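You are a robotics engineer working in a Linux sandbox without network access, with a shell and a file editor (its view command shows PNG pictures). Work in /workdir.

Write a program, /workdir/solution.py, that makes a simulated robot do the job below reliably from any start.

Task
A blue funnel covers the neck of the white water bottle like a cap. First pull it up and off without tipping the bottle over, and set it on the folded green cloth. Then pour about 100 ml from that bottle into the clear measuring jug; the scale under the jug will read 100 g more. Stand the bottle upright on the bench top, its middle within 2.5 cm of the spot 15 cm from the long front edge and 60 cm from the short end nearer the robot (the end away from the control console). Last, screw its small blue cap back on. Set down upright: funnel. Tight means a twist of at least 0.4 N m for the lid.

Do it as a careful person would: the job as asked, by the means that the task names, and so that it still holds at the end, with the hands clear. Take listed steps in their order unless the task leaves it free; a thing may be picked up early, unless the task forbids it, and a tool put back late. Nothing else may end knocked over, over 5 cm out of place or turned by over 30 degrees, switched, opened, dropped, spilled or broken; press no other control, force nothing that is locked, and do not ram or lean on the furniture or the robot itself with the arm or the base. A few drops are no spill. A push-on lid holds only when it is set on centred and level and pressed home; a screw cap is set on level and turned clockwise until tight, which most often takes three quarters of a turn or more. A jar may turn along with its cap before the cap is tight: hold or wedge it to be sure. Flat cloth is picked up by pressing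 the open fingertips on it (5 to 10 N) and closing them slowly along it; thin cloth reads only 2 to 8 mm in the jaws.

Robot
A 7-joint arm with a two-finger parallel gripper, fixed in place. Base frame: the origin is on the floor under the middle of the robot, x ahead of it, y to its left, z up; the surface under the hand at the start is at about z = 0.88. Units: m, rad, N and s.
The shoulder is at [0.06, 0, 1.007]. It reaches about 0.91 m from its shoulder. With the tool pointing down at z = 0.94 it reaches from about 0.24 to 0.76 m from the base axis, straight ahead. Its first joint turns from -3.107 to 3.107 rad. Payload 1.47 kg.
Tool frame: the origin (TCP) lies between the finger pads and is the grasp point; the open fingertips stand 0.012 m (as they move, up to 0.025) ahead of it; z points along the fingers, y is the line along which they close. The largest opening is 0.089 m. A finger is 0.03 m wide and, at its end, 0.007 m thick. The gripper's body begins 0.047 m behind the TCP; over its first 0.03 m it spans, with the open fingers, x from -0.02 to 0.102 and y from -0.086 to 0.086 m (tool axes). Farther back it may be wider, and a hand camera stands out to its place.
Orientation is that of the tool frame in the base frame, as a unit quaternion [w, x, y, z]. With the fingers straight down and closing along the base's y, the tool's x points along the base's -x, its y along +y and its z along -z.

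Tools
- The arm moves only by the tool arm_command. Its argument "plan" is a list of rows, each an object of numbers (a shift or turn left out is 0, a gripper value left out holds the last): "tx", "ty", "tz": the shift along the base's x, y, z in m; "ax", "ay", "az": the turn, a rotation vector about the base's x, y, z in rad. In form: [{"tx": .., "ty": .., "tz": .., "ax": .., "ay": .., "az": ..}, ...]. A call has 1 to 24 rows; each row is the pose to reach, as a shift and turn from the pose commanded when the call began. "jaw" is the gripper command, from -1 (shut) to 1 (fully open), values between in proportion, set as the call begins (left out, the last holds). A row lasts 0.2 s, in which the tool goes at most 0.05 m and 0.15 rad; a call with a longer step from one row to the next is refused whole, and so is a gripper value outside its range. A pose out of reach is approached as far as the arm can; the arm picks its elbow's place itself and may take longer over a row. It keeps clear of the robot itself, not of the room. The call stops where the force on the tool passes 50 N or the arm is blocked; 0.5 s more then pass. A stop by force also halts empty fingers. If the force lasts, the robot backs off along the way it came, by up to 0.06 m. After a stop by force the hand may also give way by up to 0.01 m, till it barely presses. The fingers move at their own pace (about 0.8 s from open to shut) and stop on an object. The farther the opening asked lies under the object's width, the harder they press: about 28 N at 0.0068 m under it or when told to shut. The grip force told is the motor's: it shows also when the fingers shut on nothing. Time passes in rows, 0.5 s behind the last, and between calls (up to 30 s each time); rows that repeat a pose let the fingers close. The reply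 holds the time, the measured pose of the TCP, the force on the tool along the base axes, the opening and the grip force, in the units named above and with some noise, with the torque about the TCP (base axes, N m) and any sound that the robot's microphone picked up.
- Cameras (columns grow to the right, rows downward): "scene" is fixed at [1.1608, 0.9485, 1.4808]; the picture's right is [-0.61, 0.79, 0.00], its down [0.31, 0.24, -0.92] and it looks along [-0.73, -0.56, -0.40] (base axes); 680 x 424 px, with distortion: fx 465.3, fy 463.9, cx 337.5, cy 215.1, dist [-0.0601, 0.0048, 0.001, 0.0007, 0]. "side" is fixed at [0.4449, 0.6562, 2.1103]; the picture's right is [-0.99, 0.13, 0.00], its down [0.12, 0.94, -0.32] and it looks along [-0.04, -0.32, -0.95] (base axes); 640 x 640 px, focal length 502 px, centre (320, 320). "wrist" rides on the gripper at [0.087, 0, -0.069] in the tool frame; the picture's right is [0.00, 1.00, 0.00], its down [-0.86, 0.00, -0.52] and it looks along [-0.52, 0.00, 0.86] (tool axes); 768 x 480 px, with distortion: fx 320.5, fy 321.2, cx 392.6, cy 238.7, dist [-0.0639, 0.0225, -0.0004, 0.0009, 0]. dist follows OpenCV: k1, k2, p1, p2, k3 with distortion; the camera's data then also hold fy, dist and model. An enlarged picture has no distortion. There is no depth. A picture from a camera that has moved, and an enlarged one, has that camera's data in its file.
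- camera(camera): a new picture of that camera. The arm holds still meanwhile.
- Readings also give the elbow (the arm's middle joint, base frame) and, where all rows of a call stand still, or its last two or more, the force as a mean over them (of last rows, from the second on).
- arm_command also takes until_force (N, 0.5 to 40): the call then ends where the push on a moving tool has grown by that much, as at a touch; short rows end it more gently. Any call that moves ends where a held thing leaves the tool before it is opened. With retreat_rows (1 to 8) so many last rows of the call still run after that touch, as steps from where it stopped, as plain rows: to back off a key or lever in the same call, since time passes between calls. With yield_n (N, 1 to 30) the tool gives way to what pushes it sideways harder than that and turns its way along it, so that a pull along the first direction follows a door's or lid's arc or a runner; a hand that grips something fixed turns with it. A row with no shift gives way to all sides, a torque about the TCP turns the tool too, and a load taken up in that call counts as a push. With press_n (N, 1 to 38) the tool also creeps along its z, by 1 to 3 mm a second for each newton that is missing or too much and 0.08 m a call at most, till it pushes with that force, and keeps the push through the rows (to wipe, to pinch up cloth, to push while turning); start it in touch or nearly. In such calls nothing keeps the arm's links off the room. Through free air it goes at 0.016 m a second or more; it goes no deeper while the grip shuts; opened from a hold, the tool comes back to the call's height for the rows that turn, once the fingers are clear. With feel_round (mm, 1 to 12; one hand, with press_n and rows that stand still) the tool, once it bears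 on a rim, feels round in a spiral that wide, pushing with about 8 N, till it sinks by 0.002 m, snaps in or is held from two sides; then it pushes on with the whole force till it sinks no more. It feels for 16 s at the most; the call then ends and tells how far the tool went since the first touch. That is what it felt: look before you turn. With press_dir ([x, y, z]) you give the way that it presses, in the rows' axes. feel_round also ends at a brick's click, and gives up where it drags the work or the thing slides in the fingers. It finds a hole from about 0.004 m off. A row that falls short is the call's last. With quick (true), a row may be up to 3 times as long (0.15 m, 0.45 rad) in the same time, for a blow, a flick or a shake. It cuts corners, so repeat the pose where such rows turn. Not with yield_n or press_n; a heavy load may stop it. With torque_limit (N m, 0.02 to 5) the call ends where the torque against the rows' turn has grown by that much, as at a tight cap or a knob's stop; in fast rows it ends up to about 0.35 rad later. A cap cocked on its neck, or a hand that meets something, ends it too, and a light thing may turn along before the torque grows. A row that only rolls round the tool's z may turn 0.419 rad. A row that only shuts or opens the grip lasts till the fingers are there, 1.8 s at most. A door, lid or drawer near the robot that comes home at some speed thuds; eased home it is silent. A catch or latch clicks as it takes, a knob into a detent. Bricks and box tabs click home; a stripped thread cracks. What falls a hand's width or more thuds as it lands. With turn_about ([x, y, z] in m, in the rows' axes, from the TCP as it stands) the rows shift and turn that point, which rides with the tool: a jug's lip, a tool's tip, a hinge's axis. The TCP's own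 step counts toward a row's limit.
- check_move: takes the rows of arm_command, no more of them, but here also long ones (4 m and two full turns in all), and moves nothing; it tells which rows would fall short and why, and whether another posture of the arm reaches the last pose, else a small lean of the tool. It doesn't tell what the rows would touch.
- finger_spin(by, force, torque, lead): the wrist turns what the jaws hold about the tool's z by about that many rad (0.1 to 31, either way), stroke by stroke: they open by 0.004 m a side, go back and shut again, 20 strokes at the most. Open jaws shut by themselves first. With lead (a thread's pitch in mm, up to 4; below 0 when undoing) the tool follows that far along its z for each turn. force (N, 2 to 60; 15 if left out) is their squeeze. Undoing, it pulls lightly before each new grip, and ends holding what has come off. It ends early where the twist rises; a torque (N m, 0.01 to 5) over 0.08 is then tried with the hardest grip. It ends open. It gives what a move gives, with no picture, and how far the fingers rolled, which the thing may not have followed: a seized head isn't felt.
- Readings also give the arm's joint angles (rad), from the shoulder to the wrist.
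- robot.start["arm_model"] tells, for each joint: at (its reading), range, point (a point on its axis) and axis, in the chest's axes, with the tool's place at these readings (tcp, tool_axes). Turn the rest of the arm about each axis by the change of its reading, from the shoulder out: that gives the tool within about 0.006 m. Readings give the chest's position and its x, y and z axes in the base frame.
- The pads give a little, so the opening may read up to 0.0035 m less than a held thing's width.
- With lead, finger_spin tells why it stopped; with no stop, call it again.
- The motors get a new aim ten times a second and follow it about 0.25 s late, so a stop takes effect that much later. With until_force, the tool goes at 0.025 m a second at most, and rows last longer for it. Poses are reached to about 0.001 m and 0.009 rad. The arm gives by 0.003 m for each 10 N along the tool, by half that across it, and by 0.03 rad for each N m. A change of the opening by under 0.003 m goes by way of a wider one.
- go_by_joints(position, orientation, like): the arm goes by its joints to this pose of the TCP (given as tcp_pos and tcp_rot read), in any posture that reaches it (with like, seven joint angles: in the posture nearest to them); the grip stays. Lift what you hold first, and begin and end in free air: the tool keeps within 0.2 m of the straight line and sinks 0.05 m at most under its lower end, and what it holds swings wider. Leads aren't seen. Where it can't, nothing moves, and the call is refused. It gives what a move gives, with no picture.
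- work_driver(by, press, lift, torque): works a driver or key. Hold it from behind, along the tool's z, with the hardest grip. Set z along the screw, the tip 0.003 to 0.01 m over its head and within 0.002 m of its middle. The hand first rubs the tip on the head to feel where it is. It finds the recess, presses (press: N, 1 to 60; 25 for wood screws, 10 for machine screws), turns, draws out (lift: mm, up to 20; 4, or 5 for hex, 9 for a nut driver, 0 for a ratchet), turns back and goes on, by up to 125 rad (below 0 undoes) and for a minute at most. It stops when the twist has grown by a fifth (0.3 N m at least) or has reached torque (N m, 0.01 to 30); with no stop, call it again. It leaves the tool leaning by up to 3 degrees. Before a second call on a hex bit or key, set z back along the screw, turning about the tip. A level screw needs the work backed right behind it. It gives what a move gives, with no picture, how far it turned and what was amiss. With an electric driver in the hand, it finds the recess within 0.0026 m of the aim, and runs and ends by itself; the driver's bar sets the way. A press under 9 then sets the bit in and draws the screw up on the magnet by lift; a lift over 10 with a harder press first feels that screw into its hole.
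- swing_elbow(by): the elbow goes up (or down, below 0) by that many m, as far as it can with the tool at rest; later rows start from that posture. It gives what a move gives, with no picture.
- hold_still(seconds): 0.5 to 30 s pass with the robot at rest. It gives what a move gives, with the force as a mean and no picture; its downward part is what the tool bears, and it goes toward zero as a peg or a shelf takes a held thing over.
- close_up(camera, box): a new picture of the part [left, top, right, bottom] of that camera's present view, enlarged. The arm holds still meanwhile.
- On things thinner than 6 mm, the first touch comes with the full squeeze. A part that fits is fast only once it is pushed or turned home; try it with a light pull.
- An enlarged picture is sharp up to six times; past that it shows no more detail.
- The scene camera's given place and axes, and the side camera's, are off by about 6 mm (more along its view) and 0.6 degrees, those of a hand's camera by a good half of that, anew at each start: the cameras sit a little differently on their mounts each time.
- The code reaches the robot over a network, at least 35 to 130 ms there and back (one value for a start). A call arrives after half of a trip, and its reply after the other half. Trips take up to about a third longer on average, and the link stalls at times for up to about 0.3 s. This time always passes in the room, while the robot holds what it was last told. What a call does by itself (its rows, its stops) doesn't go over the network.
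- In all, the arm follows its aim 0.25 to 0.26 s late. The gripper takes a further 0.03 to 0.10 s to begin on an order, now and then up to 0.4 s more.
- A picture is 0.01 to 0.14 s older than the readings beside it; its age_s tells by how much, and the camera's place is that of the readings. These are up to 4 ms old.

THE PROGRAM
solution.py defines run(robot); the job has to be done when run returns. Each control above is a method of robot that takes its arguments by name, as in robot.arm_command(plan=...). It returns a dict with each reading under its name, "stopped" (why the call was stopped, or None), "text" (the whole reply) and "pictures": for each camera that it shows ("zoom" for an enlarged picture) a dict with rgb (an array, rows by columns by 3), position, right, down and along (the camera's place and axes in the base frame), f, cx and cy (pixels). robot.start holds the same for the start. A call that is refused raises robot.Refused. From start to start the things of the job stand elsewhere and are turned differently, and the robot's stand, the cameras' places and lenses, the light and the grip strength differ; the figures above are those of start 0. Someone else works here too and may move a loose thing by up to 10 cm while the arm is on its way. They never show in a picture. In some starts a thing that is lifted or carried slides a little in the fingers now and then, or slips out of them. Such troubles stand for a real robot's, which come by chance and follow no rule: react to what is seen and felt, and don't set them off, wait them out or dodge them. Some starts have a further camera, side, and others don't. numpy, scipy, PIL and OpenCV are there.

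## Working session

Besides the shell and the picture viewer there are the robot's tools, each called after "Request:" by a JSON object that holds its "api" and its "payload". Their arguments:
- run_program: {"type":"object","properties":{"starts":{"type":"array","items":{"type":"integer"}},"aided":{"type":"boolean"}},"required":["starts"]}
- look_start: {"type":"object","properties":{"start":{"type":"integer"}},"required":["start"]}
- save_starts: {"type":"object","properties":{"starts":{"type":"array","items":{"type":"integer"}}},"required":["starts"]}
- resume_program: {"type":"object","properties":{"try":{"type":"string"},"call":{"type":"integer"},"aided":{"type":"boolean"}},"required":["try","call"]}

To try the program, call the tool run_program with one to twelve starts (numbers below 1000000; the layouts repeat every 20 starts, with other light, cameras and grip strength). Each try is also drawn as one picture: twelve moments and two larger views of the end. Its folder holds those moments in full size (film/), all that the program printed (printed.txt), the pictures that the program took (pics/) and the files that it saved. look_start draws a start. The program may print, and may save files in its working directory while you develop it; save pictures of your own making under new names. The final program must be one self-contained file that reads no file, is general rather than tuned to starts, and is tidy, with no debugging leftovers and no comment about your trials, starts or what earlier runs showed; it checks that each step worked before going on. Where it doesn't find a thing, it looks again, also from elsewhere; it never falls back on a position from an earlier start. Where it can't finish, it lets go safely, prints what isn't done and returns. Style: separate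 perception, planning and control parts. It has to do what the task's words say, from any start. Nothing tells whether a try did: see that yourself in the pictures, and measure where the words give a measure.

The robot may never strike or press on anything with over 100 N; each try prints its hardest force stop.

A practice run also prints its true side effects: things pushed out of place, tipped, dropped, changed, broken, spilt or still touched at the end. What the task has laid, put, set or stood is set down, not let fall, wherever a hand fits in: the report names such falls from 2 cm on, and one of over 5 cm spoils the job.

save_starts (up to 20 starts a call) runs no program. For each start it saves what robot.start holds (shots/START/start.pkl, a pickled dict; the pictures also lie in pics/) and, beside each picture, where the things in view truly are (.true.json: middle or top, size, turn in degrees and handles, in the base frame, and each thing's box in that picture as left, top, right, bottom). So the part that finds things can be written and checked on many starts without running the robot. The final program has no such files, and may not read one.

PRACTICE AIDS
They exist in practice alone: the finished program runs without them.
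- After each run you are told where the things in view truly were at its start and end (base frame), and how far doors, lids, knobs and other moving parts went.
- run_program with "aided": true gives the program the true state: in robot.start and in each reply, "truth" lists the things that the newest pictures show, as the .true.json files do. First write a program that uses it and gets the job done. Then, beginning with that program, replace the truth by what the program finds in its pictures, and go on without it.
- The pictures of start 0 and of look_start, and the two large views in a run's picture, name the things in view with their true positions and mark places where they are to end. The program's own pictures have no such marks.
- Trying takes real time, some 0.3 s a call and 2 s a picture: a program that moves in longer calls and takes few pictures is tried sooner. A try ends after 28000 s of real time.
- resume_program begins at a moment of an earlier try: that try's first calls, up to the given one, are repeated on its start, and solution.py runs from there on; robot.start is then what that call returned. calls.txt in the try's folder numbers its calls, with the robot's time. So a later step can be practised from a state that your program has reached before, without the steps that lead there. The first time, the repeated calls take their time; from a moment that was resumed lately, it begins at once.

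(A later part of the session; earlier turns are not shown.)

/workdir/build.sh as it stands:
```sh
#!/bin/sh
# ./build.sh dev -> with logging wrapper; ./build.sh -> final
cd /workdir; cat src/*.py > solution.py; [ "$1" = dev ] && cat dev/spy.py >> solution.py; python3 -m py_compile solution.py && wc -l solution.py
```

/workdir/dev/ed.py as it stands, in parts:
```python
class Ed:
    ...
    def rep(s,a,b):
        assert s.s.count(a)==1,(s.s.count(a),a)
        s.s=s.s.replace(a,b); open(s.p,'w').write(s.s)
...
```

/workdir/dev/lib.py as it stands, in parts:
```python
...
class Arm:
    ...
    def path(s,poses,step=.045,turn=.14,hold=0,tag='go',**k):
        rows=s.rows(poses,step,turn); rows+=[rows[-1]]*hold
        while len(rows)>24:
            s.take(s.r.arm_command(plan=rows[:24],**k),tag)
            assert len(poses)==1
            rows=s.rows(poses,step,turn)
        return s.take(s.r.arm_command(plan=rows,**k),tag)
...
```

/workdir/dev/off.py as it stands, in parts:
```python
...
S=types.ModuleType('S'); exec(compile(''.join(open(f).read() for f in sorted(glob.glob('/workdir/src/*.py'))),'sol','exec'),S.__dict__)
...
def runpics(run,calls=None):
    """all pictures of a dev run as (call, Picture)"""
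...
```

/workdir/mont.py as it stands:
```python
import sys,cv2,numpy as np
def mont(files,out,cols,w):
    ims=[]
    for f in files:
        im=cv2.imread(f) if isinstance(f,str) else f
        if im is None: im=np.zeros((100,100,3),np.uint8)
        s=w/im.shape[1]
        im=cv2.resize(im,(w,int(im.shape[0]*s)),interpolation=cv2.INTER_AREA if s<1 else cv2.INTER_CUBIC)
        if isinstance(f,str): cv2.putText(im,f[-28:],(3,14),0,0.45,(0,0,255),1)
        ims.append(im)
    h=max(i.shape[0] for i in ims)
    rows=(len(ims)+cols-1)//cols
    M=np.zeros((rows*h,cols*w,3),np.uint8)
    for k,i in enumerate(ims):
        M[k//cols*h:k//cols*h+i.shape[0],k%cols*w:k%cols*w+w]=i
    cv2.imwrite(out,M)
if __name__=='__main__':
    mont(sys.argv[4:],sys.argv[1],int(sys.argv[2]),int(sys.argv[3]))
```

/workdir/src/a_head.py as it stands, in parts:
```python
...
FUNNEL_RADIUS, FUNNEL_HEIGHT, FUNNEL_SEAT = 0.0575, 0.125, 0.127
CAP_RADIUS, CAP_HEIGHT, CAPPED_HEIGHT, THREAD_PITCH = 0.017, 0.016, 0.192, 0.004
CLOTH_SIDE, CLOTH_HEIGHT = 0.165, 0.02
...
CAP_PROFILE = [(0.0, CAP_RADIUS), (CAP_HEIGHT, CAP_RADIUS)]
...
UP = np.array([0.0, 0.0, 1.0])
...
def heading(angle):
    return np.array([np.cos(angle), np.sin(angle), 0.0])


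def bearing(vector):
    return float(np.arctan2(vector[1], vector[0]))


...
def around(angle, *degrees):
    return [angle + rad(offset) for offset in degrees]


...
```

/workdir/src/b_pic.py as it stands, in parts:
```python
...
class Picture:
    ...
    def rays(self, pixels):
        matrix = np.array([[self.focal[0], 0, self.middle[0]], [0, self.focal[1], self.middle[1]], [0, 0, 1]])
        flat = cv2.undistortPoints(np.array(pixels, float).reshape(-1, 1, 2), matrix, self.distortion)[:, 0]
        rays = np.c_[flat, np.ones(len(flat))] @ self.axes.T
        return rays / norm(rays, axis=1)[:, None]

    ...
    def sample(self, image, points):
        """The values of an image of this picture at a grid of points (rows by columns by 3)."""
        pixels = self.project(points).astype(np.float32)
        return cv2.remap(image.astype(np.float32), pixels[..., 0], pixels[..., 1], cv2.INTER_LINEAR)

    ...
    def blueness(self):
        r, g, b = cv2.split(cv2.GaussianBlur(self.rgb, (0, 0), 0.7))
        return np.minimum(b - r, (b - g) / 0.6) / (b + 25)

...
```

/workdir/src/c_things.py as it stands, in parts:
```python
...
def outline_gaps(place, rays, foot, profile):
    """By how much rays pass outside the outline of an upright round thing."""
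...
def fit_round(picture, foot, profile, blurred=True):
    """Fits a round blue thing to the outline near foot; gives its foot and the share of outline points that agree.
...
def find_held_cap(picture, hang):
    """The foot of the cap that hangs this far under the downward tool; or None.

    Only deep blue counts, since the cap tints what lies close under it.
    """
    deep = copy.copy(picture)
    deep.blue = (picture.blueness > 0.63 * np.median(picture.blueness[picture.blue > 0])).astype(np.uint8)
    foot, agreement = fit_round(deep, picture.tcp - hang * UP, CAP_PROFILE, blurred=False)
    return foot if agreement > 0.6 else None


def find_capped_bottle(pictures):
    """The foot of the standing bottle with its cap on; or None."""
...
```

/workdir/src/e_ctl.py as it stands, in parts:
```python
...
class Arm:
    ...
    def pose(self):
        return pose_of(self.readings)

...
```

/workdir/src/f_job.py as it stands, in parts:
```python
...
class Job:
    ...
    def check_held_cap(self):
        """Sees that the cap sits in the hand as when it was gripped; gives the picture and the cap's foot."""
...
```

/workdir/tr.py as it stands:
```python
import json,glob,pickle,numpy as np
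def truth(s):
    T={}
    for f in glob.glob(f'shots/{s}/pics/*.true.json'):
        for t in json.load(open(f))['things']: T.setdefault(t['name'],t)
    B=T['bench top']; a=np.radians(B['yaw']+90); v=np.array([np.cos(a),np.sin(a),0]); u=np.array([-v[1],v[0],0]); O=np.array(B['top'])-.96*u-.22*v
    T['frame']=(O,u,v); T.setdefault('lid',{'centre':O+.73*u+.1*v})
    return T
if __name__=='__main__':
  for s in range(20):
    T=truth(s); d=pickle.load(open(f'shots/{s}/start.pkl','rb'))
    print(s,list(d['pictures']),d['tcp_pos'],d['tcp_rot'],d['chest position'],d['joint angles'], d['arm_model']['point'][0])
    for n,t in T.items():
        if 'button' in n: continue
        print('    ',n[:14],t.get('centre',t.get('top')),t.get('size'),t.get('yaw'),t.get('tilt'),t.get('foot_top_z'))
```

```bash
cd /workdir && cat src/f_job.py
```

```text
# ======================================================================================
# The job
# ======================================================================================

GRIP_WIDTHS = {"funnel": (0.008, 0.026), "bottle": (0.064, 0.076), "cap": (0.029, 0.038)}
FINDERS = {"funnel": find_funnel, "cloth": find_cloth, "cap": find_cap, "bottle": find_bottle,
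           "capped bottle": find_capped_bottle}
CAP_OPENING, PRESS_OPENING = 0.053, 0.014
SPOT_TOLERANCE = 0.012
GRAMS_PER_NEWTON = 1000 / 9.81


class Job:
    """The steps. Each begins by looking and ends by checking, so that it can be run again after trouble."""

    def __init__(self, robot):
        self.robot = robot
        self.arm = Arm(robot)
        self.eye = Eye(robot, self.arm)
        self.model = ArmModel(robot.start)
        self.places = {}
        self.bench = self.spot = self.display = None
        self.held = self.home = None
        self.hold = self.pitch_error = self.cap_in_hand = None
        self.empty_reading = self.full_weight = None

    # ---------------------------------------------------------------- getting about

    def room(self, without=()):
        shapes = {"funnel": (FUNNEL_HEIGHT, 0.02), "bottle": (CAPPED_HEIGHT, BOTTLE_RADIUS), "jug": (0.0, 0.072)}
        things = [(self.places[name] + height * UP, radius) for name, (height, radius) in shapes.items()
                  if name in self.places and name not in without]
        return Room(things) if self.bench is None else Room(things, self.bench[0], self.bench[2])

    @property
    def safe_z(self):
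        """The height from which the arm may swing by its joints."""
        return 0.11 + max([top[2] for top, _ in self.room().things], default=BENCH_Z + FUNNEL_SEAT + FUNNEL_HEIGHT)

    def rise(self):
        position, axes = self.arm.pose
        if position[2] < self.safe_z - 0.01:
            routes = [[raised((position, axes), self.safe_z - 0.07),
                       (at_height(position - inward * heading(self.model.radial(position)), self.safe_z), axes)]
                      for inward in (0.0, 0.06, 0.12, -0.06)]
            self.arm.move(*next(filter(self.arm.can_go, routes), routes[0]))

    def enter(self, ways):
        """Swings the empty hand to the beginning of the best way that the arm can really go."""
        self.rise()
        for way in islice(best_first(ways), 10):
            if self.arm.jump(way.route[0], way.first) and (len(way.route) == 1 or self.arm.can_go(way.route[1:])):
                return way
        raise Trouble("no way found for the arm")

    def choose(self, options):
        """The best way on from the present posture."""
        for way in best_first(self.model.judged(options, self.room(without=[self.held]), self.arm.joints)):
            if self.arm.can_go(way.route):
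                return way
        raise Trouble(f"no way found for the arm with the {self.held}")

    # ---------------------------------------------------------------- looking

    def view(self, target, distance=0.24, swing=0):
        self.enter(self.model.judged(view_options(self.model, target, distance, self.safe_z, swing), self.room()))
        return self.eye.look()

    def search(self, name, find, last_seen=None):
        """Looks from one place after another until find gives something."""
        for target, swing in search_targets(self.model, last_seen):
            try:
                found = find([self.view(target, swing=swing)])
            except Trouble:
                continue
            if found is not None:
                return found
        raise Trouble(f"the {name} was not found")

    def locate(self, name):
        self.places[name] = self.search(name, FINDERS[name], self.places.get(name))
        return self.places[name]

    def survey(self):
        """Calibrates the camera and finds the things and the bench's edges."""
        pictures = [self.eye.latest]
        for pose in survey_poses(self.model):
            if any(self.arm.jump(pose, joints) for joints in self.model.postures(pose)):
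                pictures.append(self.eye.look())
        calibrate_mount(pictures)
        for name in ("funnel", "cloth", "cap"):
            found = FINDERS[name](pictures)
            self.places[name] = self.locate(name) if found is None else found
        self.places["bottle"] = at_height(self.places["funnel"], BENCH_Z)
        self.display = find_display(pictures) or self.search("scale", find_display)
        self.places["jug"] = at_height(self.plate(), BENCH_Z + SCALE_HEIGHT + JUG_HEIGHT)

        def find_edges(more):
            pictures.extend(more)
            return find_bench(pictures, self.places.values())

        self.bench = find_edges([]) or self.search("bench's corner", find_edges, self.display[0])
        corner, along, inward = self.bench
        self.spot = corner + SPOT_FROM_END * along + SPOT_FROM_FRONT * inward

    def plate(self):
        middle, along = self.display
        return middle + DISPLAY_TO_PLATE * heading(along + np.pi / 2)

    # ---------------------------------------------------------------- picking up and setting down

    def approach(self, name, ways_to, stages):
        """Goes along the first stages of a way to a thing, looking at each; starts over if it is not where it was.

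        Gives the way, shifted to where the thing was last seen.
        """
        for _ in range(5):
            planned = self.places[name]
            way = self.enter(ways_to(planned))
            shift = np.zeros(3)
            for stage, pose in enumerate(way.route[:stages]):
                if stage:
                    pose = shifted(pose, shift)
                    (self.arm.creep if pose[0][2] < BENCH_Z + BOTTLE_HEIGHT else self.arm.move)(pose)
                seen = FINDERS[name]([self.eye.look()])
                if seen is None or norm(seen - planned) > 0.015:
                    break
                self.places[name], shift = seen, seen - planned
            else:
                return [shifted(pose, shift) for pose in way.route]
            if stage:
                self.arm.move(*way.route[stage - 1::-1])
            self.places[name] = self.locate(name) if seen is None else seen
        raise Trouble(f"the {name} could not be approached")

    def grip(self, name):
        self.home = self.arm.pose
        self.arm.set_jaws(0.0)
        self.held = name
        self.check_grip()
        self.arm.ease_sideways()

    def check_grip(self):
        least, most = GRIP_WIDTHS[self.held]
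        if not least < self.arm.opening < most:
            raise Trouble(f"the {self.held} is not in the hand")

    def carry(self, *route):
        self.arm.move(*route, step=0.03, angle=0.1)
        self.check_grip()

    def release(self):
        self.arm.set_jaws(CAP_OPENING if self.held == "cap" else FULL_OPENING)
        self.held = None

    def lower(self, pose):
        """Lowers the held thing at a pose until it is borne; gives how far above the pose that was."""
        self.carry(shifted(pose, 0.02 * UP))
        if not self.arm.touch_down(0.04, 5.0 if self.held == "bottle" else 2.5):
            raise Trouble(f"the {self.held} met nothing to stand on")
        return self.arm.pose[0][2] - pose[0][2]

    def let_go(self):
        """Puts what is in the hand back where it was taken from, and draws the hand clear."""
        if self.held and GRIP_WIDTHS[self.held][0] < self.arm.opening:
            if apart(self.arm.pose[0], self.home[0]) > 0.01:
                z = max(self.arm.pose[0][2] + 0.02, self.home[0][2] + (BOTTLE_CARRY_LIFT if self.held == "bottle" else 0.03))
                self.arm.move(raised(self.arm.pose, z), raised(self.home, z), step=0.03, angle=0.1)
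            if self.arm.pose[0][2] > self.home[0][2] + 0.05:
                self.arm.move(shifted(self.home, 0.05 * UP), step=0.03)
            self.arm.touch_down(self.arm.pose[0][2] - self.home[0][2] + 0.015, 3.0)
        self.release()
        if self.arm.pose[0][2] < self.safe_z - 0.01:
            self.arm.send([backed(self.arm.pose, 0.08)], step=0.02)
        self.rise()
        self.arm.set_jaws(FULL_OPENING)

    # ---------------------------------------------------------------- the funnel

    def move_funnel(self):
        def ways_to(foot):
            options = funnel_pick_options(self.model, foot, self.places["cloth"], self.safe_z)
            return self.model.judged(options, self.room(without=["funnel"]))

        route = self.approach("funnel", ways_to, 3)
        if self.places["funnel"][2] > BENCH_Z + FUNNEL_SEAT / 2:
            self.places["bottle"] = at_height(self.places["funnel"], BENCH_Z)
        self.arm.creep(route[3])
        self.grip("funnel")
        self.carry(raised(self.arm.pose, route[4][0][2]))

        position, axes = self.arm.pose
        for _ in range(3):
            way = self.choose(funnel_put_options(self.model, self.places["cloth"], np.arcsin(-axes[2, 2]), position[2]))
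            self.carry(way.route[0])
            seen = find_cloth([self.eye.look()])
            if seen is None or apart(seen, self.places["cloth"]) < 0.012:
                break
            self.places["cloth"] = seen
        self.carry(way.route[1])
        self.lower(way.choice)
        self.release()
        self.places["funnel"] = way.choice[0] - FUNNEL_GRIP_HEIGHT * UP
        self.arm.move(backed(self.arm.pose, 0.16), step=0.02)
        self.check_funnel()

    def check_funnel(self):
        picture = self.eye.look()
        for name in ("funnel", "cloth"):
            seen = FINDERS[name]([picture])
            self.places[name] = self.locate(name) if seen is None else seen
        if apart(self.places["funnel"], self.places["cloth"]) > CLOTH_SIDE / 2 - FUNNEL_RADIUS + 0.005:
            raise Trouble("the funnel is not on the cloth")

    # ---------------------------------------------------------------- the bottle

    def pick_bottle(self, ways_to):
        route = self.approach("bottle", ways_to, 3)
        self.arm.creep(route[3])
        self.grip("bottle")
        self.pitch_error = None
        self.check_hold()
        self.carry(shifted(self.arm.pose, 0.03 * UP))
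        self.check_hold()
        self.carry(raised(self.arm.pose, route[4][0][2]))
        self.check_hold()

    def check_hold(self, slide=0.012):
        """Sees how the bottle sits in the hand now; gives the picture with the bottle masked out."""
        picture = self.eye.look()
        found = find_held_ring(picture, BOTTLE_GRIP_PITCH)
        if found is None:
            raise Trouble("the bottle is not seen in the hand")
        if self.pitch_error is None:
            self.pitch_error = found[1] - np.arcsin(-picture.tool[2, 2])
        self.hold = BottleHold(found[0], found[1] - self.pitch_error)
        if self.hold.ring[0] < BottleHold.intended().ring[0] - slide:
            raise Trouble("the bottle has slid down in the fingers")
        return self.hold.masked(picture)

    def read_jug(self, pictures):
        """Where the jug stands, with the scale read anew; or None."""
        jug = find_jug(pictures, self.plate())
        picture = self.eye.zoom(self.display[0], 0.05)
        self.display = find_display([picture]) or find_display(pictures) or self.display
        reading = read_scale(picture, self.display)
        if jug is None or reading is None:
            return None
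        if self.empty_reading is None:
            self.empty_reading = reading
        return jug

    def pour_water(self):
        self.places["jug"] = self.search("jug on its scale", self.read_jug, self.places["jug"])
        self.locate("bottle")

        def ways_to(foot):
            pours = pour_options(BottleHold.intended(), self.places["jug"], self.display, self.eye.latest)
            return bottle_pick_ways(self.model, self.room(without=["bottle"]), foot, self.spot, pours)

        self.pick_bottle(ways_to)
        for _ in range(4):
            pour = self.choose(pour_options(self.hold, self.places["jug"], self.display, self.eye.latest)).choice
            self.carry(pour.lookout(self.hold))
            seen = find_jug([self.check_hold()], self.plate())
            if seen is None:
                raise Trouble("the jug is not seen from the bottle")
            self.places["jug"] = seen
            if apart(seen, pour.jug) < 0.01:
                return self.tip_out(pour)
        raise Trouble("the jug does not stay put")

    def poured(self):
        """Grams poured: by the scale where it can be read, else by what the bottle has lost in weight."""
        reading = read_scale(self.eye.zoom(self.display[0], 0.045), self.display)
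        weight = -self.arm.rest(8.0 if reading is None else 0.5)[2]
        lost = (self.full_weight - weight) * GRAMS_PER_NEWTON
        if reading is None:
            return lost
        if abs(reading - self.empty_reading - lost) > 70:
            raise Trouble("the scale does not gain what the bottle loses")
        return reading - self.empty_reading

    def tip_out(self, pour):
        """Tips the bottle step by step, allowing for the water that is still to come, until enough is in the jug."""
        grams_per_degree, flow_lag, stream_push = 20.0, 3.0, 3.0
        tilt = rad(60)
        self.carry(pour.pose(self.hold, 0.0), *pour.way(self.hold, 0.0, tilt))
        try:
            if self.full_weight is None:
                self.full_weight = -self.arm.rest(12.0)[2]
            self.check_hold()
            while (grams := self.poured()) < POUR_GRAMS - 4:
                first, rate = grams, 0.0
                while grams + 0.8 * rate < POUR_GRAMS + stream_push * min(rate, 1.0):
                    to_come = POUR_GRAMS + stream_push + 4 - grams - flow_lag * rate
                    degrees = 2.0 if grams < first + 2 and to_come > 60 else np.clip(0.5 * to_come / grams_per_degree, 0.0, 1.0)
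                    tilt += rad(max(degrees, 0.2 if rate < 0.7 else 0.0))
                    if tilt > rad(100):
                        raise Trouble("too little water runs out")
                    before, time = grams, self.arm.readings["clock"]
                    self.arm.move(pour.pose(self.hold, tilt), settle=0)
                    grams = self.poured()
                    rate = max(grams - before, 0.0) / (self.arm.readings["clock"] - time)
                self.arm.move(pour.pose(self.hold, tilt - rad(5)))
                self.arm.rest(2.0)
                tilt -= rad(1.5)
        finally:
            self.arm.move(*pour.way(self.hold, tilt, 0.0), pour.lookout(self.hold), step=0.03, angle=0.1)

    def stand_bottle(self):
        if self.held is None:
            if apart(self.locate("cap"), self.spot) < BOTTLE_RADIUS + CAP_RADIUS + 0.02:
                self.shift_cap()
            self.locate("bottle")
            self.pick_bottle(lambda foot: self.model.judged(bottle_repick_options(self.model, foot, self.spot),
                                                            self.room(without=["bottle"])))
        way = self.choose(bottle_put_options(self.model, self.hold, self.spot))
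        azimuth = bearing(way.choice[1][:, 2])
        self.carry(way.route[0], shifted(way.choice, 0.05 * UP))
        self.check_hold(slide=np.inf)
        if self.lower(self.hold.upright(self.spot, azimuth)) > CAP_HEIGHT / 2:
            raise Trouble("something lies on the bottle's spot")
        self.release()
        self.places["bottle"] = self.spot
        self.arm.move(backed(self.arm.pose, 0.075), step=0.015)
        self.arm.move(*way.route[3:])
        self.check_bottle(find_bottle([self.eye.look()]))

    def check_bottle(self, seen):
        self.places["bottle"] = self.locate("bottle") if seen is None else seen
        if apart(self.places["bottle"], self.spot) > SPOT_TOLERANCE:
            raise Trouble("the bottle is not on its spot")

    # ---------------------------------------------------------------- the cap

    def shift_cap(self):
        """Takes the cap to a place with room round it."""
        taken = [self.spot] + [self.places[name] for name in ("bottle", "funnel", "cloth", "jug")]

        def ways_to(foot):
            options = cap_shift_options(self.model, foot, free_place(foot, taken, self.room()), self.safe_z)
            return self.model.judged(options, self.room())

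        self.arm.set_jaws(CAP_OPENING)
        route = self.approach("cap", ways_to, 3)
        self.arm.creep(route[3])
        self.grip("cap")
        self.carry(route[4], route[5])
        self.arm.touch_down(0.03, 2.5)
        self.release()
        self.places["cap"] = self.places["cap"] + at_height(route[5][0] - route[4][0], 0.0)
        self.arm.move(route[6], step=0.02)

    def centre_on(self, name, views, height):
        """Where a thing stands, as the mean of two opposite views, in which the camera's errors cancel; or None."""
        seen = []
        for route in views:
            self.arm.move(*route)
            seen.append(FINDERS[name]([self.eye.zoom(self.places[name] + height * UP, 0.045)]))
            if seen[-1] is None or apart(seen[-1], self.places[name]) > 0.012:
                return None
        self.places[name] = np.mean(seen, axis=0)
        return self.places[name]

    def pick_cap(self):
        self.arm.set_jaws(CAP_OPENING)
        for _ in range(4):
            planned = self.locate("cap")
            ways = list(islice(best_first(self.model.judged(cap_pick_options(self.model, planned, self.safe_z), self.room())), 4))
            if not ways:
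                self.shift_cap()
                continue
            route = self.enter(ways).route
            foot = self.centre_on("cap", [route[1:2], route[2:4]], CAP_HEIGHT / 2)
            if foot is None:
                continue
            self.arm.move(shifted(route[4], foot - planned))
            seen = find_cap([self.eye.look()])
            if seen is not None and apart(seen, foot) < 0.005:
                break
            self.arm.move(route[3])
        else:
            raise Trouble("the cap could not be approached")
        self.arm.creep(shifted(route[5], foot - planned + 0.008 * UP))
        if not self.arm.touch_down(0.025, 3.0) or self.arm.pose[0][2] > route[5][0][2] + 0.004:
            raise Trouble("the fingers did not reach the bench beside the cap")
        self.arm.trim((at_height(foot, self.arm.pose[0][2] + CAP_GRIP_HEIGHT - FINGERTIP), route[5][1]))
        self.grip("cap")
        self.cap_in_hand = None
        self.check_held_cap()

    def check_held_cap(self):
        """Sees that the cap sits in the hand as when it was gripped; gives the picture and the cap's foot."""
        picture = self.eye.zoom(self.arm.pose[0] - 0.05 * UP, 0.045)
        cap = find_held_cap(picture, self.home[0][2] - BENCH_Z)
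        if cap is None:
            raise Trouble("the cap is not seen in its place in the hand")
        if self.cap_in_hand is None:
            self.cap_in_hand = (cap - picture.tcp) @ picture.tool
        if norm((cap - picture.tcp) @ picture.tool - self.cap_in_hand) > 0.003:
            raise Trouble("the cap has slid in the fingers")
        return picture, cap

    def aim_cap(self, z, axes):
        """Where the tool must be at height z for the held cap to be right over the neck, as seen from higher up."""
        self.carry(raised(self.arm.pose, z + 0.022))
        self.carry((at_height(self.places["bottle"], z + 0.022), axes))
        picture, cap = self.check_held_cap()
        foot = find_bottle([picture])
        if foot is None:
            raise Trouble("the neck is not seen under the cap")
        self.places["bottle"] = foot
        return at_height(foot + picture.tcp - cap, z)

    def set_cap_on(self):
        """Lowers the cap at one place after another round the neck's middle until it sinks over the rim."""
        if apart(self.locate("bottle"), self.spot) > SPOT_TOLERANCE + 0.003:
            self.stand_bottle()
        self.pick_cap()
        on_rim = self.home[0][2] + BOTTLE_HEIGHT
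        axes = tool_axes(self.model.radial(self.places["bottle"]), np.pi / 2)
        for attempt in range(27):
            if attempt % 3 == 0:
                aim = self.aim_cap(on_rim + 0.003, axes)
            self.arm.trim((aim + 0.00045 * np.sqrt(attempt) * heading(2.4 * attempt), axes))
            if not self.arm.touch_down(0.02, 3.0):
                raise Trouble("the cap did not meet the neck")
            if self.arm.pose[0][2] < on_rim - 0.005:
                self.check_held_cap()
                self.release()
                self.places["capped bottle"] = self.places["bottle"]
                return self.arm.move(shifted(self.arm.pose, 0.04 * UP), step=0.015)
            self.arm.move(raised(self.arm.pose, aim[2]), settle=0)
            self.check_grip()
        raise Trouble("the cap does not go over the neck")

    def over_cap(self):
        """Brings the open, upright hand over the middle of the cap on the bottle; gives the cap's top."""
        self.arm.set_jaws(CAP_OPENING)
        for _ in range(4):
            route = self.enter(self.model.judged(over_neck_options(self.model, self.places["capped bottle"], self.safe_z),
                                                 self.room())).route
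            foot = self.centre_on("capped bottle", [route[1:2], route[2:]], CAPPED_HEIGHT - CAP_HEIGHT / 2)
            if foot is not None:
                self.places["bottle"] = foot
                return foot + CAPPED_HEIGHT * UP
            self.places["bottle"] = self.locate("capped bottle")
        raise Trouble("the cap on the bottle could not be approached")

    def hover(self, top, height):
        """Stands the upright tool with its fingertips at a height over the cap's top."""
        self.arm.trim((top + (FINGERTIP + height) * UP, tool_axes(bearing(self.arm.pose[1][:, 0]), np.pi / 2)))

    def turn_cap(self, top, way):
        """One stroke with the cap between the pads, clockwise for way 1; tells whether the cap went hard."""
        self.arm.wind_back(-2.6 * way)
        self.hover(top, 0.006)
        self.arm.creep(shifted(self.arm.pose, -0.015 * UP))
        self.grip("cap")
        hard = self.arm.twist_gripped(5.2 * way, 20.0, 0.14 if way > 0 else 0.3)
        top = at_height(self.arm.pose[0], top[2])
        if hard and apart(top, self.spot) > SPOT_TOLERANCE + 0.003:
            lifted = shifted(self.arm.pose, 0.03 * UP)
            self.carry(lifted, (at_height(self.spot, lifted[0][2]), lifted[1]))
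            self.arm.touch_down(0.05, 5.0)
            self.places["capped bottle"] = self.spot
        self.release()
        self.arm.move(shifted(self.arm.pose, 0.025 * UP), step=0.015)
        return hard

    def run_cap_down(self):
        """Turns the cap until it seats."""
        top = self.over_cap()
        if not any(self.turn_cap(top, 1) for _ in range(3)):
            raise Trouble("the cap turns without seating")

    def tighten_cap(self):
        """Twists the cap with the fingertips pressed on its top, so that the bottle's foot grips the bench."""
        for margin in (0.05, 0.035, 0.02, 0.01):
            top = self.over_cap()
            self.arm.set_jaws(PRESS_OPENING)
            self.hover(top, 0.007)
            if not self.arm.touch_down(0.012, 3.0):
                raise Trouble("the cap's top is not felt")
            if self.arm.pose[0][2] - FINGERTIP - top[2] > 0.005:
                self.hover(top, 0.012)
                self.arm.set_jaws(CAP_OPENING)
                self.turn_cap(top, -1)
                raise Trouble("the cap sits too high on its thread")
            tight = self.arm.twist_pressed(0.6, 47.0, TIGHT_TORQUE + margin)
            self.hover(at_height(self.arm.pose[0], top[2]), 0.02)
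            if tight:
                return
        raise Trouble("the bottle turns before the cap is tight")

    def screw_cap(self):
        self.run_cap_down()
        self.tighten_cap()
        self.arm.set_jaws(FULL_OPENING)
        if apart(self.locate("capped bottle"), self.spot) > SPOT_TOLERANCE + 0.006:
            raise Trouble("the capped bottle is not on its spot")


def succeeds(what, action):
    try:
        action()
    except Exception as trouble:
        print(f"Trouble as I tried to {what}: {trouble}")
        return False
    return True


def run(robot):
    job = Job(robot)
    steps = [("find the things", job.survey), ("set the funnel on the cloth", job.move_funnel),
             ("pour the water", job.pour_water), ("stand the bottle on its spot", job.stand_bottle),
             ("set the cap on", job.set_cap_on), ("screw the cap tight", job.screw_cap)]
    for number, (what, step) in enumerate(steps):
        for _ in range(6):
            if succeeds(what, step):
                break
            succeeds("let go", job.let_go)
        else:
            print("Not done: " + "; ".join(what for what, _ in steps[number:]))
            return
    print("Done.")
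```

```bash
cd /workdir && cat dev/t37.py; echo ------; cat dev/t35.py; echo ------; cat dev/off.py; echo -----; cat dev/spy.py; echo ----; cat dev/rep.py; cat dev/ed.py; ls runs | tail -40
```

```text
from off import *
import re
ims=[]
for run,idx in (('027_start327',(6,9,10,2)),('027_start203',(3,)),('027_start349',(2,))):
    calls=[]
    for l in open(f'/workdir/runs/{run}/log.txt'):
        k=re.match(r' (\d+) ',l)
        if k: n=int(k[1])
        if 'find_held_cap' in l: calls.append(n)
    for i in idx:
        p=runpics(run,[calls[i]])[0]; f=S.find_held_cap(p,.0265)
        im=bgr(p); b=(p.blueness>.32).astype(np.uint8); e=(b-cv2.erode(b,np.ones((3,3),np.uint8)))*p.free; im[e>0]=(0,255,255)
        if f is not None:
            for a in np.arange(0,6.3,.1): x=p.project(f+.017*S.heading(a)); cv2.circle(im,(int(x[0]),int(x[1])),2,(0,0,255),-1)
        ims.append(cv2.resize(im,None,fx=.66,fy=.66))
cv2.imwrite('/workdir/v/a.png',np.vstack([np.hstack(ims[i:i+3]) for i in (0,3)]))
------
from off import *
import re,os
ims=[]
for d in sorted(glob.glob('/workdir/runs/027_start*')):
    run=os.path.basename(d); calls=[];n=0;lid=None
    for l in open(d+'/log.txt'):
        k=re.match(r' (\d+) ',l)
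        if k: n=int(k[1])
        k=re.match(r' +TRUTH lid (\[.*?\])',l)
        if k: lid=np.array(eval(k[1]))
        if 'find_held_cap' in l: calls.append((n,lid))
    ps={p.call:p for p in runpics(run,[c for c,_ in calls])}; o=[]
    for c,lid in calls:
        p=ps[c]; f=S.find_held_cap(p,.0265)
        o.append(("\n   " if p.tcp[2]<1 else "")+f"{'S' if 1<p.tcp[2]<1.1 else ''}{np.round(1000*(f-p.tcp)@p.tool,1)[:2] if f is not None else None}{np.round(1000*(lid-p.tcp)@p.tool).astype(int)[2]}")
        if run[-3:] in('203','398') and len(o)<4:
            im=bgr(p); b=(p.blueness>.32).astype(np.uint8); e=(b-cv2.erode(b,np.ones((3,3),np.uint8)))*p.free; im[e>0]=(0,255,255); ims.append(cv2.resize(im,None,fx=.66,fy=.66))
    print(run[-3:],np.round(p.mount[6:]*1000,1),' '.join(o))
cv2.imwrite('/workdir/v/a.png',np.vstack([np.hstack(ims[i:i+3]) for i in (0,3)]))
------
"""offline helpers: load recorded pictures as solution Pictures"""
import sys,glob,json,pickle,cv2,numpy as np,types,time
sys.path.insert(0,'/workdir')
np.set_printoptions(precision=4,suppress=True,linewidth=200)
from tr import truth
from mont import mont
S=types.ModuleType('S'); exec(compile(''.join(open(f).read() for f in sorted(glob.glob('/workdir/src/*.py'))),'sol','exec'),S.__dict__)
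from scipy.spatial.transform import Rotation as Rot
def reply(f,p,R,w=.0889):
    d=json.load(open(f.replace('.png','.json'))); d['rgb']=cv2.imread(f)[...,::-1].copy(); q=Rot.from_matrix(R).as_quat()
    return dict(tcp_pos=p,tcp_rot=[q[3],*q[:3]],gripper_width=w,pictures={'wrist':d})
CM=np.array([[0,1,0],[-.8558,0,-.5174],[-.5174,0,.8558]]).T
def loadpic(f,mount,w=.0889,balance=None):
    d=json.load(open(f.replace('.png','.json'))); A=np.array([d['right'],d['down'],d['along']]).T
    u,_,v=np.linalg.svd(A@CM.T); R=u@v; p=np.array(d['position'])-R@[.087,0,-.0695]
    r=reply(f,p,R,w); return S.Picture(r['pictures']['wrist'],r,mount,balance)
ST=[22,24,25,27,28,31,32,34,37,39]
def survey(s):
    m=np.zeros(6); return [loadpic(f,m) for f in sorted(glob.glob(f'/workdir/runs/014_start{s}/pics/*_wrist.png'))]
def bgr(p): return np.clip(p.rgb[...,::-1],0,255).astype(np.uint8).copy()
ST2=[22,24,25,27,34,37,39]
def axes(d):
    u,_,v=np.linalg.svd(np.array([d['right'],d['down'],d['along']]).T); return u@v
def data(s):
    L,T=pickle.load(open(f'/workdir/runs/015_start{s}/data.pkl','rb')); m=np.zeros(6); D={}; last=None
    p0,R0=S.pose_of(L[0][1]); d0=L[0][1]['pictures']['wrist']; Rm=R0.T@axes(d0); tm=R0.T@(d0['position']-p0)
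    for tag,r in L:
        d=r['pictures']['zoom' if tag=='zoom' else 'wrist']; R=axes(d)@Rm.T; q=Rot.from_matrix(R).as_quat()
        p=S.Picture(d,dict(tcp_pos=d['position']-R@tm,tcp_rot=[q[3],*q[:3]],gripper_width=.0889),m,last.balance if tag=='zoom' else None)
        last=p; D.setdefault(tag,[]).append(p)
    return D
def runpics(run,calls=None):
    """all pictures of a dev run as (call, Picture)"""
    meta=pickle.load(open(f'/workdir/runs/{run}/meta.pkl','rb'))
    files=[f'/workdir/runs/{run}/pics/000_wrist.png']+sorted(f for f in glob.glob(f'/workdir/runs/{run}/pics/*.png') if '/000_' not in f)
    out=[]; M=meta[-1][2].copy()
    if len(M)==6:
        A=[];b=[]
        for (n,rd,m,bal),f in list(zip(meta,files))[:7]:
            p,R=S.pose_of(rd); A.append(np.hstack([R,np.eye(3)])); b.append(p-json.load(open(f.replace('.png','.json')))['position'])
        M=np.r_[M,np.linalg.lstsq(np.vstack(A),np.concatenate(b),rcond=.02)[0][3:]]
    for (n,rd,m,bal),f in zip(meta,files):
        if calls is not None and n not in calls: continue
        d=json.load(open(f.replace('.png','.json'))); d['rgb']=cv2.imread(f)[...,::-1].copy()
        p=S.Picture(d,rd,M,bal if 'zoom' in f else None); p.call=n; p.file=f; out.append(p)
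    return out
-----

# ---------------------------------------------------------------- development wrapper
import time as _t, traceback as _tb, pickle as _pk
np.set_printoptions(precision=4,suppress=True,linewidth=220)
_log=open('log.txt','w',buffering=1); _n=[0]; _truth={}
def L(*a): print(*a,file=_log)
class _Spy:
    def __init__(s,r): s._r=r; s.start=r.start; s.Refused=r.Refused
    def __getattr__(s,name):
        f=getattr(s._r,name)
        def g(**k):
            try: r=f(**k)
            except Exception as e: L('  REFUSED',name,e); raise
            _n[0]+=1
            opt={a:b for a,b in k.items() if a not in('plan','position','orientation','like')}
            if 'tcp_pos' in r:
                ex={a:b for a,b in r.items() if a not in('stopped','text','clock','tcp_pos','tcp_rot','ft_force','torque','gripper_width','grip_force','joint angles','elbow','chest position','chest axes','truth','pictures','mean force',"joints allow a turn about the tool's z of")}
                L(f' {_n[0]}',name[:5],len(k.get('plan',[])),opt or '',r['clock'],(r['stopped'] or '')[:48],r['tcp_pos'],'F',r.get('mean force',r['ft_force']),'T',r['torque'],'lean',np.round(np.degrees(pose_of(r)[1][:2,2]),1) if pose_of(r)[1][2,2]<-.98 else '','w',r['gripper_width'],'q',np.round(r['joint angles'],1),ex or '')
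            elif name=='check_move': L(f' {_n[0]} check',r['text'][:150])
            else: L(f' {_n[0]}',name)
            for t in r.get('truth',[]):
                c=t.get('centre',t.get('top')); o=_truth.get(t['name'])
                if t['name'] in('funnel','lid','rinse water bottle','measuring jug','folded cleaning cloth','kitchen scale') and (o is None or norm(np.subtract(c,o[0]))>.0005 or abs(t.get('tilt',0)-o[1])>1):
                    _truth[t['name']]=(c,t.get('tilt',0)); L('     TRUTH',t['name'],c,'yaw',t.get('yaw'),'tilt',t.get('tilt'))
            return r
        return g
def _wrap(name):
    f=globals()[name]
    def g(*a,**k):
        r=f(*a,**k); L('   >',name,r); return r
    globals()[name]=g
    for k,v in FINDERS.items():
        if v is f: FINDERS[k]=g
for _x in [x for x in globals() if x.startswith('find_') and x!='find_round']+['read_scale']: _wrap(_x)
def _wrapm(name):
    f=getattr(Job,name)
    def g(s,*a,**k):
        L('==',name,*[x for x in a if isinstance(x,str)])
        if name not in('search','enter','choose'): _save(s,name)
        try: r=f(s,*a,**k)
        except Trouble as e: L('!!',name,e); raise
        except Exception as e: L('!!',name,'CRASH',_tb.format_exc()); raise
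        if isinstance(r,Way): L('   way',round(r.margin,2),np.round(r.first,1),(round(np.degrees(wrap(r.choice.toward-bearing(-r.choice.front)))),round(np.degrees(r.choice.azimuth-r.choice.toward))) if isinstance(r.choice,Pour) else '')
        return r
    setattr(Job,name,g)
for _x in 'survey move_funnel check_funnel pour_water pick_bottle tip_out stand_bottle shift_cap pick_cap set_cap_on screw_cap run_cap_down tighten_cap let_go search enter choose'.split():
    if hasattr(Job,_x): _wrapm(_x)
_meta=[]
_pinit=Picture.__init__
def _pi(s,data,readings,mount,balance=None):
    _pinit(s,data,readings,mount,balance)
    _meta.append((_n[0],{k:readings[k] for k in('tcp_pos','tcp_rot','gripper_width')},mount,s.balance)); _pk.dump(_meta,open('meta.pkl','wb'))
Picture.__init__=_pi
def _save(s,name):
    d={k:v for k,v in vars(s).items() if k not in('robot','arm','eye','model','hold')}
    _pk.dump((d,s.eye.latest.mount,s.hold and vars(s.hold),s.robot.start.get('arm_model') and {k:s.robot.start[k] for k in('arm_model','chest position')}),open(f'state_{_n[0]}.pkl','wb'))
def _resumed(robot,start,state=None):
    st=_pk.load(open(f'/workdir/shots/{start%20}/start.pkl','rb'))
    class R: pass
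    r=R(); r.start=st; job=Job(r); job.robot=job.arm.robot=job.eye.robot=robot
    job.arm.rest(.5)
    if state:
        d,m,h,am=_pk.load(open(state,'rb')); vars(job).update(d); job.eye.latest.mount[:]=m; job.hold=h and BottleHold(**h)
        if am: job.model=ArmModel(am)
    job.eye.look()
    return job
_run=run
def run(robot):
    t=_t.time()
    try: _run(_Spy(robot))
    except SystemExit: pass
    L('real',round(_t.time()-t))
----
import sys,re,glob,numpy as np
sys.path.insert(0,'/workdir')
for d in sorted(sum([glob.glob(f'/workdir/runs/{a}*') for a in sys.argv[1:]],[])):
    try: L=open(d+'/log.txt').read().split('\n')
    except Exception: continue
    n=0;step='';ring=[];out=[];probes=0;scale=[];tw=[];held=False;seen={};w=1
    for l in L:
        k=re.match(r' (\d+) ',l)
        if k: n=int(k[1])
        k=re.search(r' w ([\d.]+)',l)
        if k: w=float(k[1])
        if l.startswith('== ') and l.split()[1] not in('search','enter','choose'): step=l.split()[1]
        k=re.search(r'held_ring \(array\(\[(.*?)\]\), np.float64\((.*?)\)',l)
        if k:
            r=np.array(eval(k[1]))
            if not ring or np.abs(r-ring[-1][1]).max()>.003: ring.append((n,r,float(k[2])))
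        if 'held_ring None' in l: out.append(f'{n}:ring None')
        if l.startswith('!!') and (not out or l.split(' ',2)[2][:40] not in out[-1]): out.append(f'{n}:{l[3:90]}')
        if step=='pick_cap' and "'until_force': 3.0" in l and ', 1.0' in l: probes+=1
        if 'read_scale' in l: scale.append(l.split()[-1])
        if 'torque_limit' in l: k=re.search(r"limit': ([\d.]+)",l); r=re.search(r'row (\d+)',l); tw.append(f"{float(k[1]):.2f}{'@'+r[1] if 'torque grew' in l else ' no'}")
        k=re.match(r' +TRUTH (.*?) \[(.*?)\]',l)
        if k:
            c=np.array(eval(k[2]))
            if k[1] in seen and np.hypot(*(c-seen[k[1]])[:2])>.012 and abs(c[2]-seen[k[1]][2])<.003 and c[2]<1.07 and (w>.05 and not .06<w<.076 or k[1] in('measuring jug','folded cleaning cloth')): out.append(f'{n}:MOVED {k[1]} {np.round(c-seen[k[1]],3)}')
            seen[k[1]]=c
    print(d[14:],'scale',scale[-2:],len(scale),'probes',probes,tw,'ring',[(n,round(r[0]*1000),round(r[2]*1000),round(np.degrees(p))) for n,r,p in ring])
    for o in out: print('     ',o)
class Ed:
    def __init__(s,p): s.p='/workdir/src/'+p; s.s=open(s.p).read()
    def rep(s,a,b):
        assert s.s.count(a)==1,(s.s.count(a),a)
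        s.s=s.s.replace(a,b); open(s.p,'w').write(s.s)
    def span(s,a,b,new):
        i=s.s.index(a); j=s.s.index(b,i); s.s=s.s[:i]+new+s.s[j:]; open(s.p,'w').write(s.s)
017_start3
018_start3
019_start3
020_start3
021_start3
022_start3
023_start3
024_start3
025_start101
025_start102
025_start104
025_start105
025_start106
025_start107
025_start108
025_start109
026_start108
026_start110
026_start111
026_start112
026_start113
026_start114
026_start115
026_start116
026_start117
026_start118
026_start119
026_start120
027_start115
027_start203
027_start221
027_start242
027_start264
027_start285
027_start306
027_start327
027_start349
027_start372
027_start398
027_start419
```

```bash
cd /workdir/dev && cat > t38.py <<'E'
from off import *
import re,os,copy
for d in sorted(glob.glob('/workdir/runs/027_start*')):
    run=os.path.basename(d); calls=[];n=0;lid=None
    for l in open(d+'/log.txt'):
        k=re.match(r' (\d+) ',l)
        if k: n=int(k[1])
        k=re.match(r' +TRUTH lid (\[.*?\])',l)
        if k: lid=np.array(eval(k[1]))
        if 'find_held_cap' in l: calls.append((n,lid))
    ps={p.call:p for p in runpics(run,[c for c,_ in calls])}; o=[]
    for c,lid in calls:
        p=ps[c]; f=S.find_held_cap(p,.0265)
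        share=None
        if f is not None:
            deep=(p.blueness > 0.63 * np.median(p.blueness[p.blue > 0]))
            px=np.argwhere(p.free[::6,::6]>0)*6
            g=S.outline_gaps(p.place,p.rays(px[:,::-1]),f,S.CAP_PROFILE)
            share=deep[tuple(px[(g<-.0008)&(g>-.005)].T)].mean()
        o.append(("\n   " if p.tcp[2]<1 else "")+f"{'S' if 1<p.tcp[2]<1.1 else ''}{np.round(1000*(f-p.tcp)@p.tool,1)[:2] if f is not None else None}{np.round(1000*(lid-p.tcp)@p.tool).astype(int)[2]}:{share and round(share,2)}")
    print(run[-3:],' '.join(o))
E
python3 t38.py
```

```text
115 
   [2.2 0.2]19:1.0 [1.9 1.4]18:0.97 S[3.1 1.3]18:0.96 
   [1.1 0. ]19:1.0 [1.3 1.3]19:0.98 S[2.4 1.2]18:0.97 
   [0.3 0.4]18:0.99 [0.1 0.6]18:0.99 
   [ 0.6 -0. ]18:1.0 [0.3 0.7]18:0.99 
   [0.7 0.3]18:1.0 [0.7 1.1]18:0.99 S[2.2 2.3]18:0.94
203 
   [-3.5  0.5]18:1.0 [-3.3 -0.2]17:1.0 
   [-2.9  0.7]18:1.0 [ 5.  -5.6]8:0.43 
   [-2.9  1. ]19:0.99 [-2.7 -0.5]18:0.99 
   [-3.4  1.2]18:1.0 [-2.8 -0.1]19:1.0 
   [-1.4  0.8]19:1.0 [-5.2  0.2]14:1.0 
   [-3.4  0.8]18:1.0 [-3.4 -0.2]17:1.0
221 
   [0.  0.4]19:1.0 [-0.4  0.8]19:1.0 
   [0.1 0.5]19:1.0 [-0.1  1.2]18:1.0 S[0.9 1.4]19:0.98
242 
   [-1.3 -1.5]18:0.99 [-0.8 -0. ]18:1.0 S[ 0.5 -1.1]18:0.96
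264 
   [-4.3  1. ]19:1.0 [-6.4  0.6]16:1.0 
   [-4.3  1.5]19:1.0 [-4.4  0.6]18:1.0 [-4.1  0.6]18:1.0 S[-3.  -0.1]18:0.97
285 
   [-3.4  0. ]19:1.0 [-3.1  0.5]18:1.0 S[-2.   0.4]18:0.98
306 
   [-2.7  2.1]18:1.0 [-2.7  1.5]17:1.0 
   [-3.5  2.2]18:1.0 [-5.9  1.5]14:1.0 
   [-3.4  2.1]18:1.0 [-3.   1.5]18:1.0 S[-1.7  1.3]18:0.96
327 
   [ 0.2 -0.1]18:1.0 [0.1 0.6]18:1.0 S[1.4 0.1]18:1.0 
   [-0.4 -0. ]18:1.0 [0.3 0.6]19:1.0 S[ 0.9 -0.4]18:0.98 
   [-0.1  0. ]18:1.0 [-2.8  0.5]14:1.0 [-2.9  0.5]15:1.0 [-2.9  0.3]15:1.0 S[0.9 2.6]11:0.54 
   [0.4 0.1]18:1.0 [0.5 0.7]18:1.0 S[ 1.4 -0.7]18:0.96 
   [0.4 0.1]18:1.0 [0.2 0.4]18:1.0 S[ 1.2 -0.1]18:0.99 
   [0.4 0.1]18:1.0 [0.5 0.4]19:1.0 S[1.7 0.1]18:0.97
349 
   [-3.2  0.8]18:0.98 [-2.2  1.1]18:0.99 S[-1.6  1.1]18:1.0
372 
   [-3.6  0.9]18:1.0 [-3.9  1.2]19:1.0 S[-3.1  1.4]18:0.99
398 
   [0.  1.9]18:1.0 [-0.3  1.6]18:0.99 
   [-0.5  1.7]18:1.0 [-0.5  1.5]17:1.0 
   [0.1 1.7]18:1.0 [0.  1.5]18:1.0 
   [0.3 1.9]20:0.99 [0.6 2.3]20:1.0 S[1.9 2.1]19:0.96 
   [1.2 1.8]20:1.0 [1.5 1.6]19:0.99 
   [0.7 1.6]18:1.0 [0.6 1.8]18:1.0 S[2.1 2.3]17:0.98
419 
   [-1.8  1.4]18:1.0 [-1.  1.]19:1.0 S[0.1 1.6]19:0.94
```

View /workdir/v/a.png

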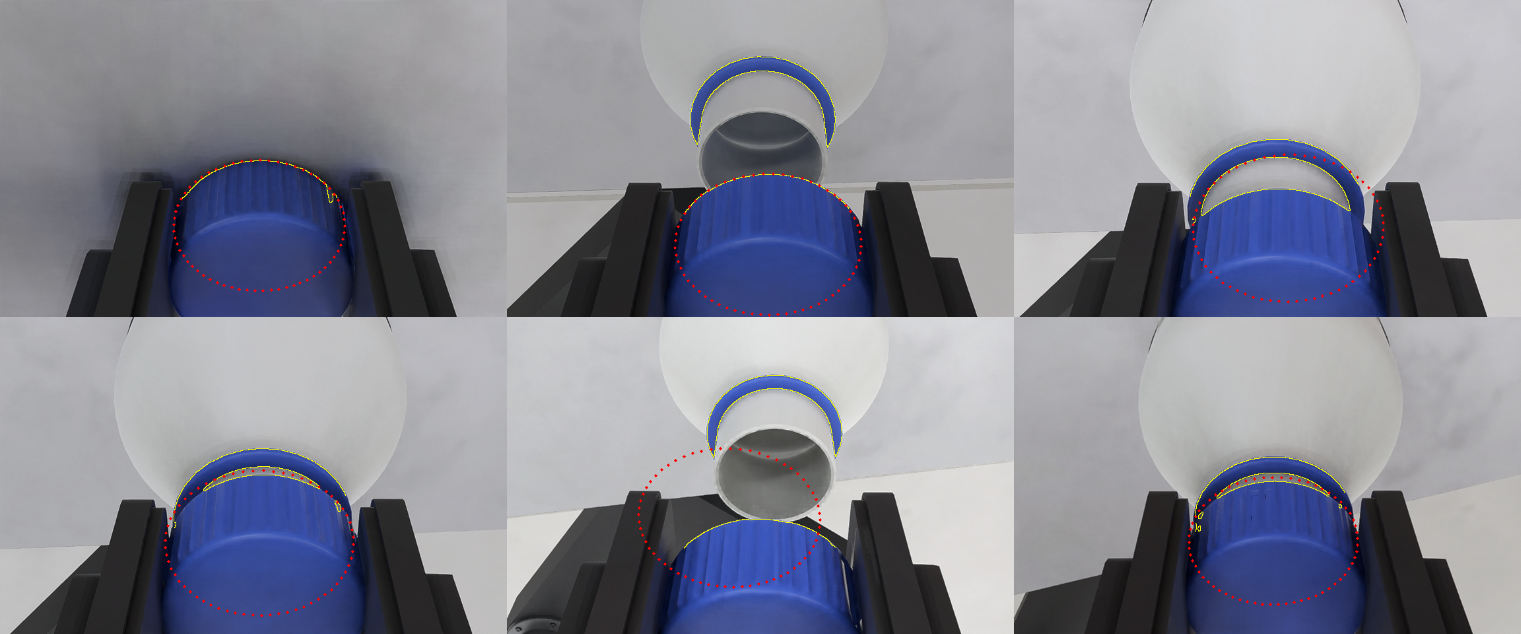

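```bash
cd /workdir/dev && python3 - <<'E'
from ed import Ed
e=Ed('c_things.py')
e.rep("""    foot, agreement = fit_round(deep, picture.tcp - hang * UP, CAP_PROFILE, blurred=False)
    return foot if agreement > 0.6 else None
""","""    foot, agreement = fit_round(deep, picture.tcp - hang * UP, CAP_PROFILE, blurred=False)
    facing = np.array([[heading(angle) for angle in around(bearing(picture.place - foot), *range(-40, 41, 5))]])
    wall = picture.sample(deep.blue, foot + 0.003 * UP + CAP_RADIUS * facing)
    return foot if agreement > 0.6 and wall.mean() > 0.8 else None
""")
e=Ed('f_job.py')
e.rep("def check_held_cap(self):","def check_held_cap(self, slide=0.0022):")
e.rep("self.cap_in_hand) > 0.003:","self.cap_in_hand) > slide:")
e.rep("""            if self.arm.pose[0][2] < on_rim - 0.005:
                self.check_held_cap()
""","""            if self.arm.pose[0][2] < on_rim - 0.0055:
                self.check_held_cap(slide=0.003)
""")
e=Ed('a_head.py')
e.rep("CAP_RADIUS, CAP_HEIGHT, CAPPED_HEIGHT, THREAD_PITCH = 0.017, 0.016, 0.192, 0.004","CAP_RADIUS, CAP_HEIGHT, CAPPED_HEIGHT = 0.017, 0.016, 0.192")
E
grep -n THREAD_PITCH ../src/*.py; python3 t38.py; cd ..; ./build.sh dev
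```

```text
115 
   [2.2 0.2]19:1.0 [1.9 1.4]18:0.97 S[3.1 1.3]18:0.96 
   [1.1 0. ]19:1.0 [1.3 1.3]19:0.98 S[2.4 1.2]18:0.97 
   [0.3 0.4]18:0.99 [0.1 0.6]18:0.99 
   [ 0.6 -0. ]18:1.0 [0.3 0.7]18:0.99 
   [0.7 0.3]18:1.0 [0.7 1.1]18:0.99 S[2.2 2.3]18:0.94
203 
   [-3.5  0.5]18:1.0 [-3.3 -0.2]17:1.0 
   [-2.9  0.7]18:1.0 None8:None 
   [-2.9  1. ]19:0.99 [-2.7 -0.5]18:0.99 
   [-3.4  1.2]18:1.0 [-2.8 -0.1]19:1.0 
   [-1.4  0.8]19:1.0 [-5.2  0.2]14:1.0 
   [-3.4  0.8]18:1.0 [-3.4 -0.2]17:1.0
221 
   [0.  0.4]19:1.0 [-0.4  0.8]19:1.0 
   [0.1 0.5]19:1.0 [-0.1  1.2]18:1.0 S[0.9 1.4]19:0.98
242 
   [-1.3 -1.5]18:0.99 [-0.8 -0. ]18:1.0 S[ 0.5 -1.1]18:0.96
264 
   [-4.3  1. ]19:1.0 [-6.4  0.6]16:1.0 
   [-4.3  1.5]19:1.0 [-4.4  0.6]18:1.0 [-4.1  0.6]18:1.0 S[-3.  -0.1]18:0.97
285 
   [-3.4  0. ]19:1.0 [-3.1  0.5]18:1.0 S[-2.   0.4]18:0.98
306 
   [-2.7  2.1]18:1.0 [-2.7  1.5]17:1.0 
   [-3.5  2.2]18:1.0 [-5.9  1.5]14:1.0 
   [-3.4  2.1]18:1.0 [-3.   1.5]18:1.0 S[-1.7  1.3]18:0.96
327 
   [ 0.2 -0.1]18:1.0 [0.1 0.6]18:1.0 S[1.4 0.1]18:1.0 
   [-0.4 -0. ]18:1.0 [0.3 0.6]19:1.0 S[ 0.9 -0.4]18:0.98 
   [-0.1  0. ]18:1.0 [-2.8  0.5]14:1.0 [-2.9  0.5]15:1.0 [-2.9  0.3]15:1.0 SNone11:None 
   [0.4 0.1]18:1.0 [0.5 0.7]18:1.0 S[ 1.4 -0.7]18:0.96 
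   [0.4 0.1]18:1.0 [0.2 0.4]18:1.0 S[ 1.2 -0.1]18:0.99 
   [0.4 0.1]18:1.0 [0.5 0.4]19:1.0 S[1.7 0.1]18:0.97
349 
   [-3.2  0.8]18:0.98 [-2.2  1.1]18:0.99 S[-1.6  1.1]18:1.0
372 
   [-3.6  0.9]18:1.0 [-3.9  1.2]19:1.0 S[-3.1  1.4]18:0.99
398 
   [0.  1.9]18:1.0 [-0.3  1.6]18:0.99 
   [-0.5  1.7]18:1.0 [-0.5  1.5]17:1.0 
   [0.1 1.7]18:1.0 [0.  1.5]18:1.0 
   [0.3 1.9]20:0.99 [0.6 2.3]20:1.0 S[1.9 2.1]19:0.96 
   [1.2 1.8]20:1.0 [1.5 1.6]19:0.99 
   [0.7 1.6]18:1.0 [0.6 1.8]18:1.0 S[2.1 2.3]17:0.98
419 
   [-1.8  1.4]18:1.0 [-1.  1.]19:1.0 S[0.1 1.6]19:0.94
1789 solution.py
```

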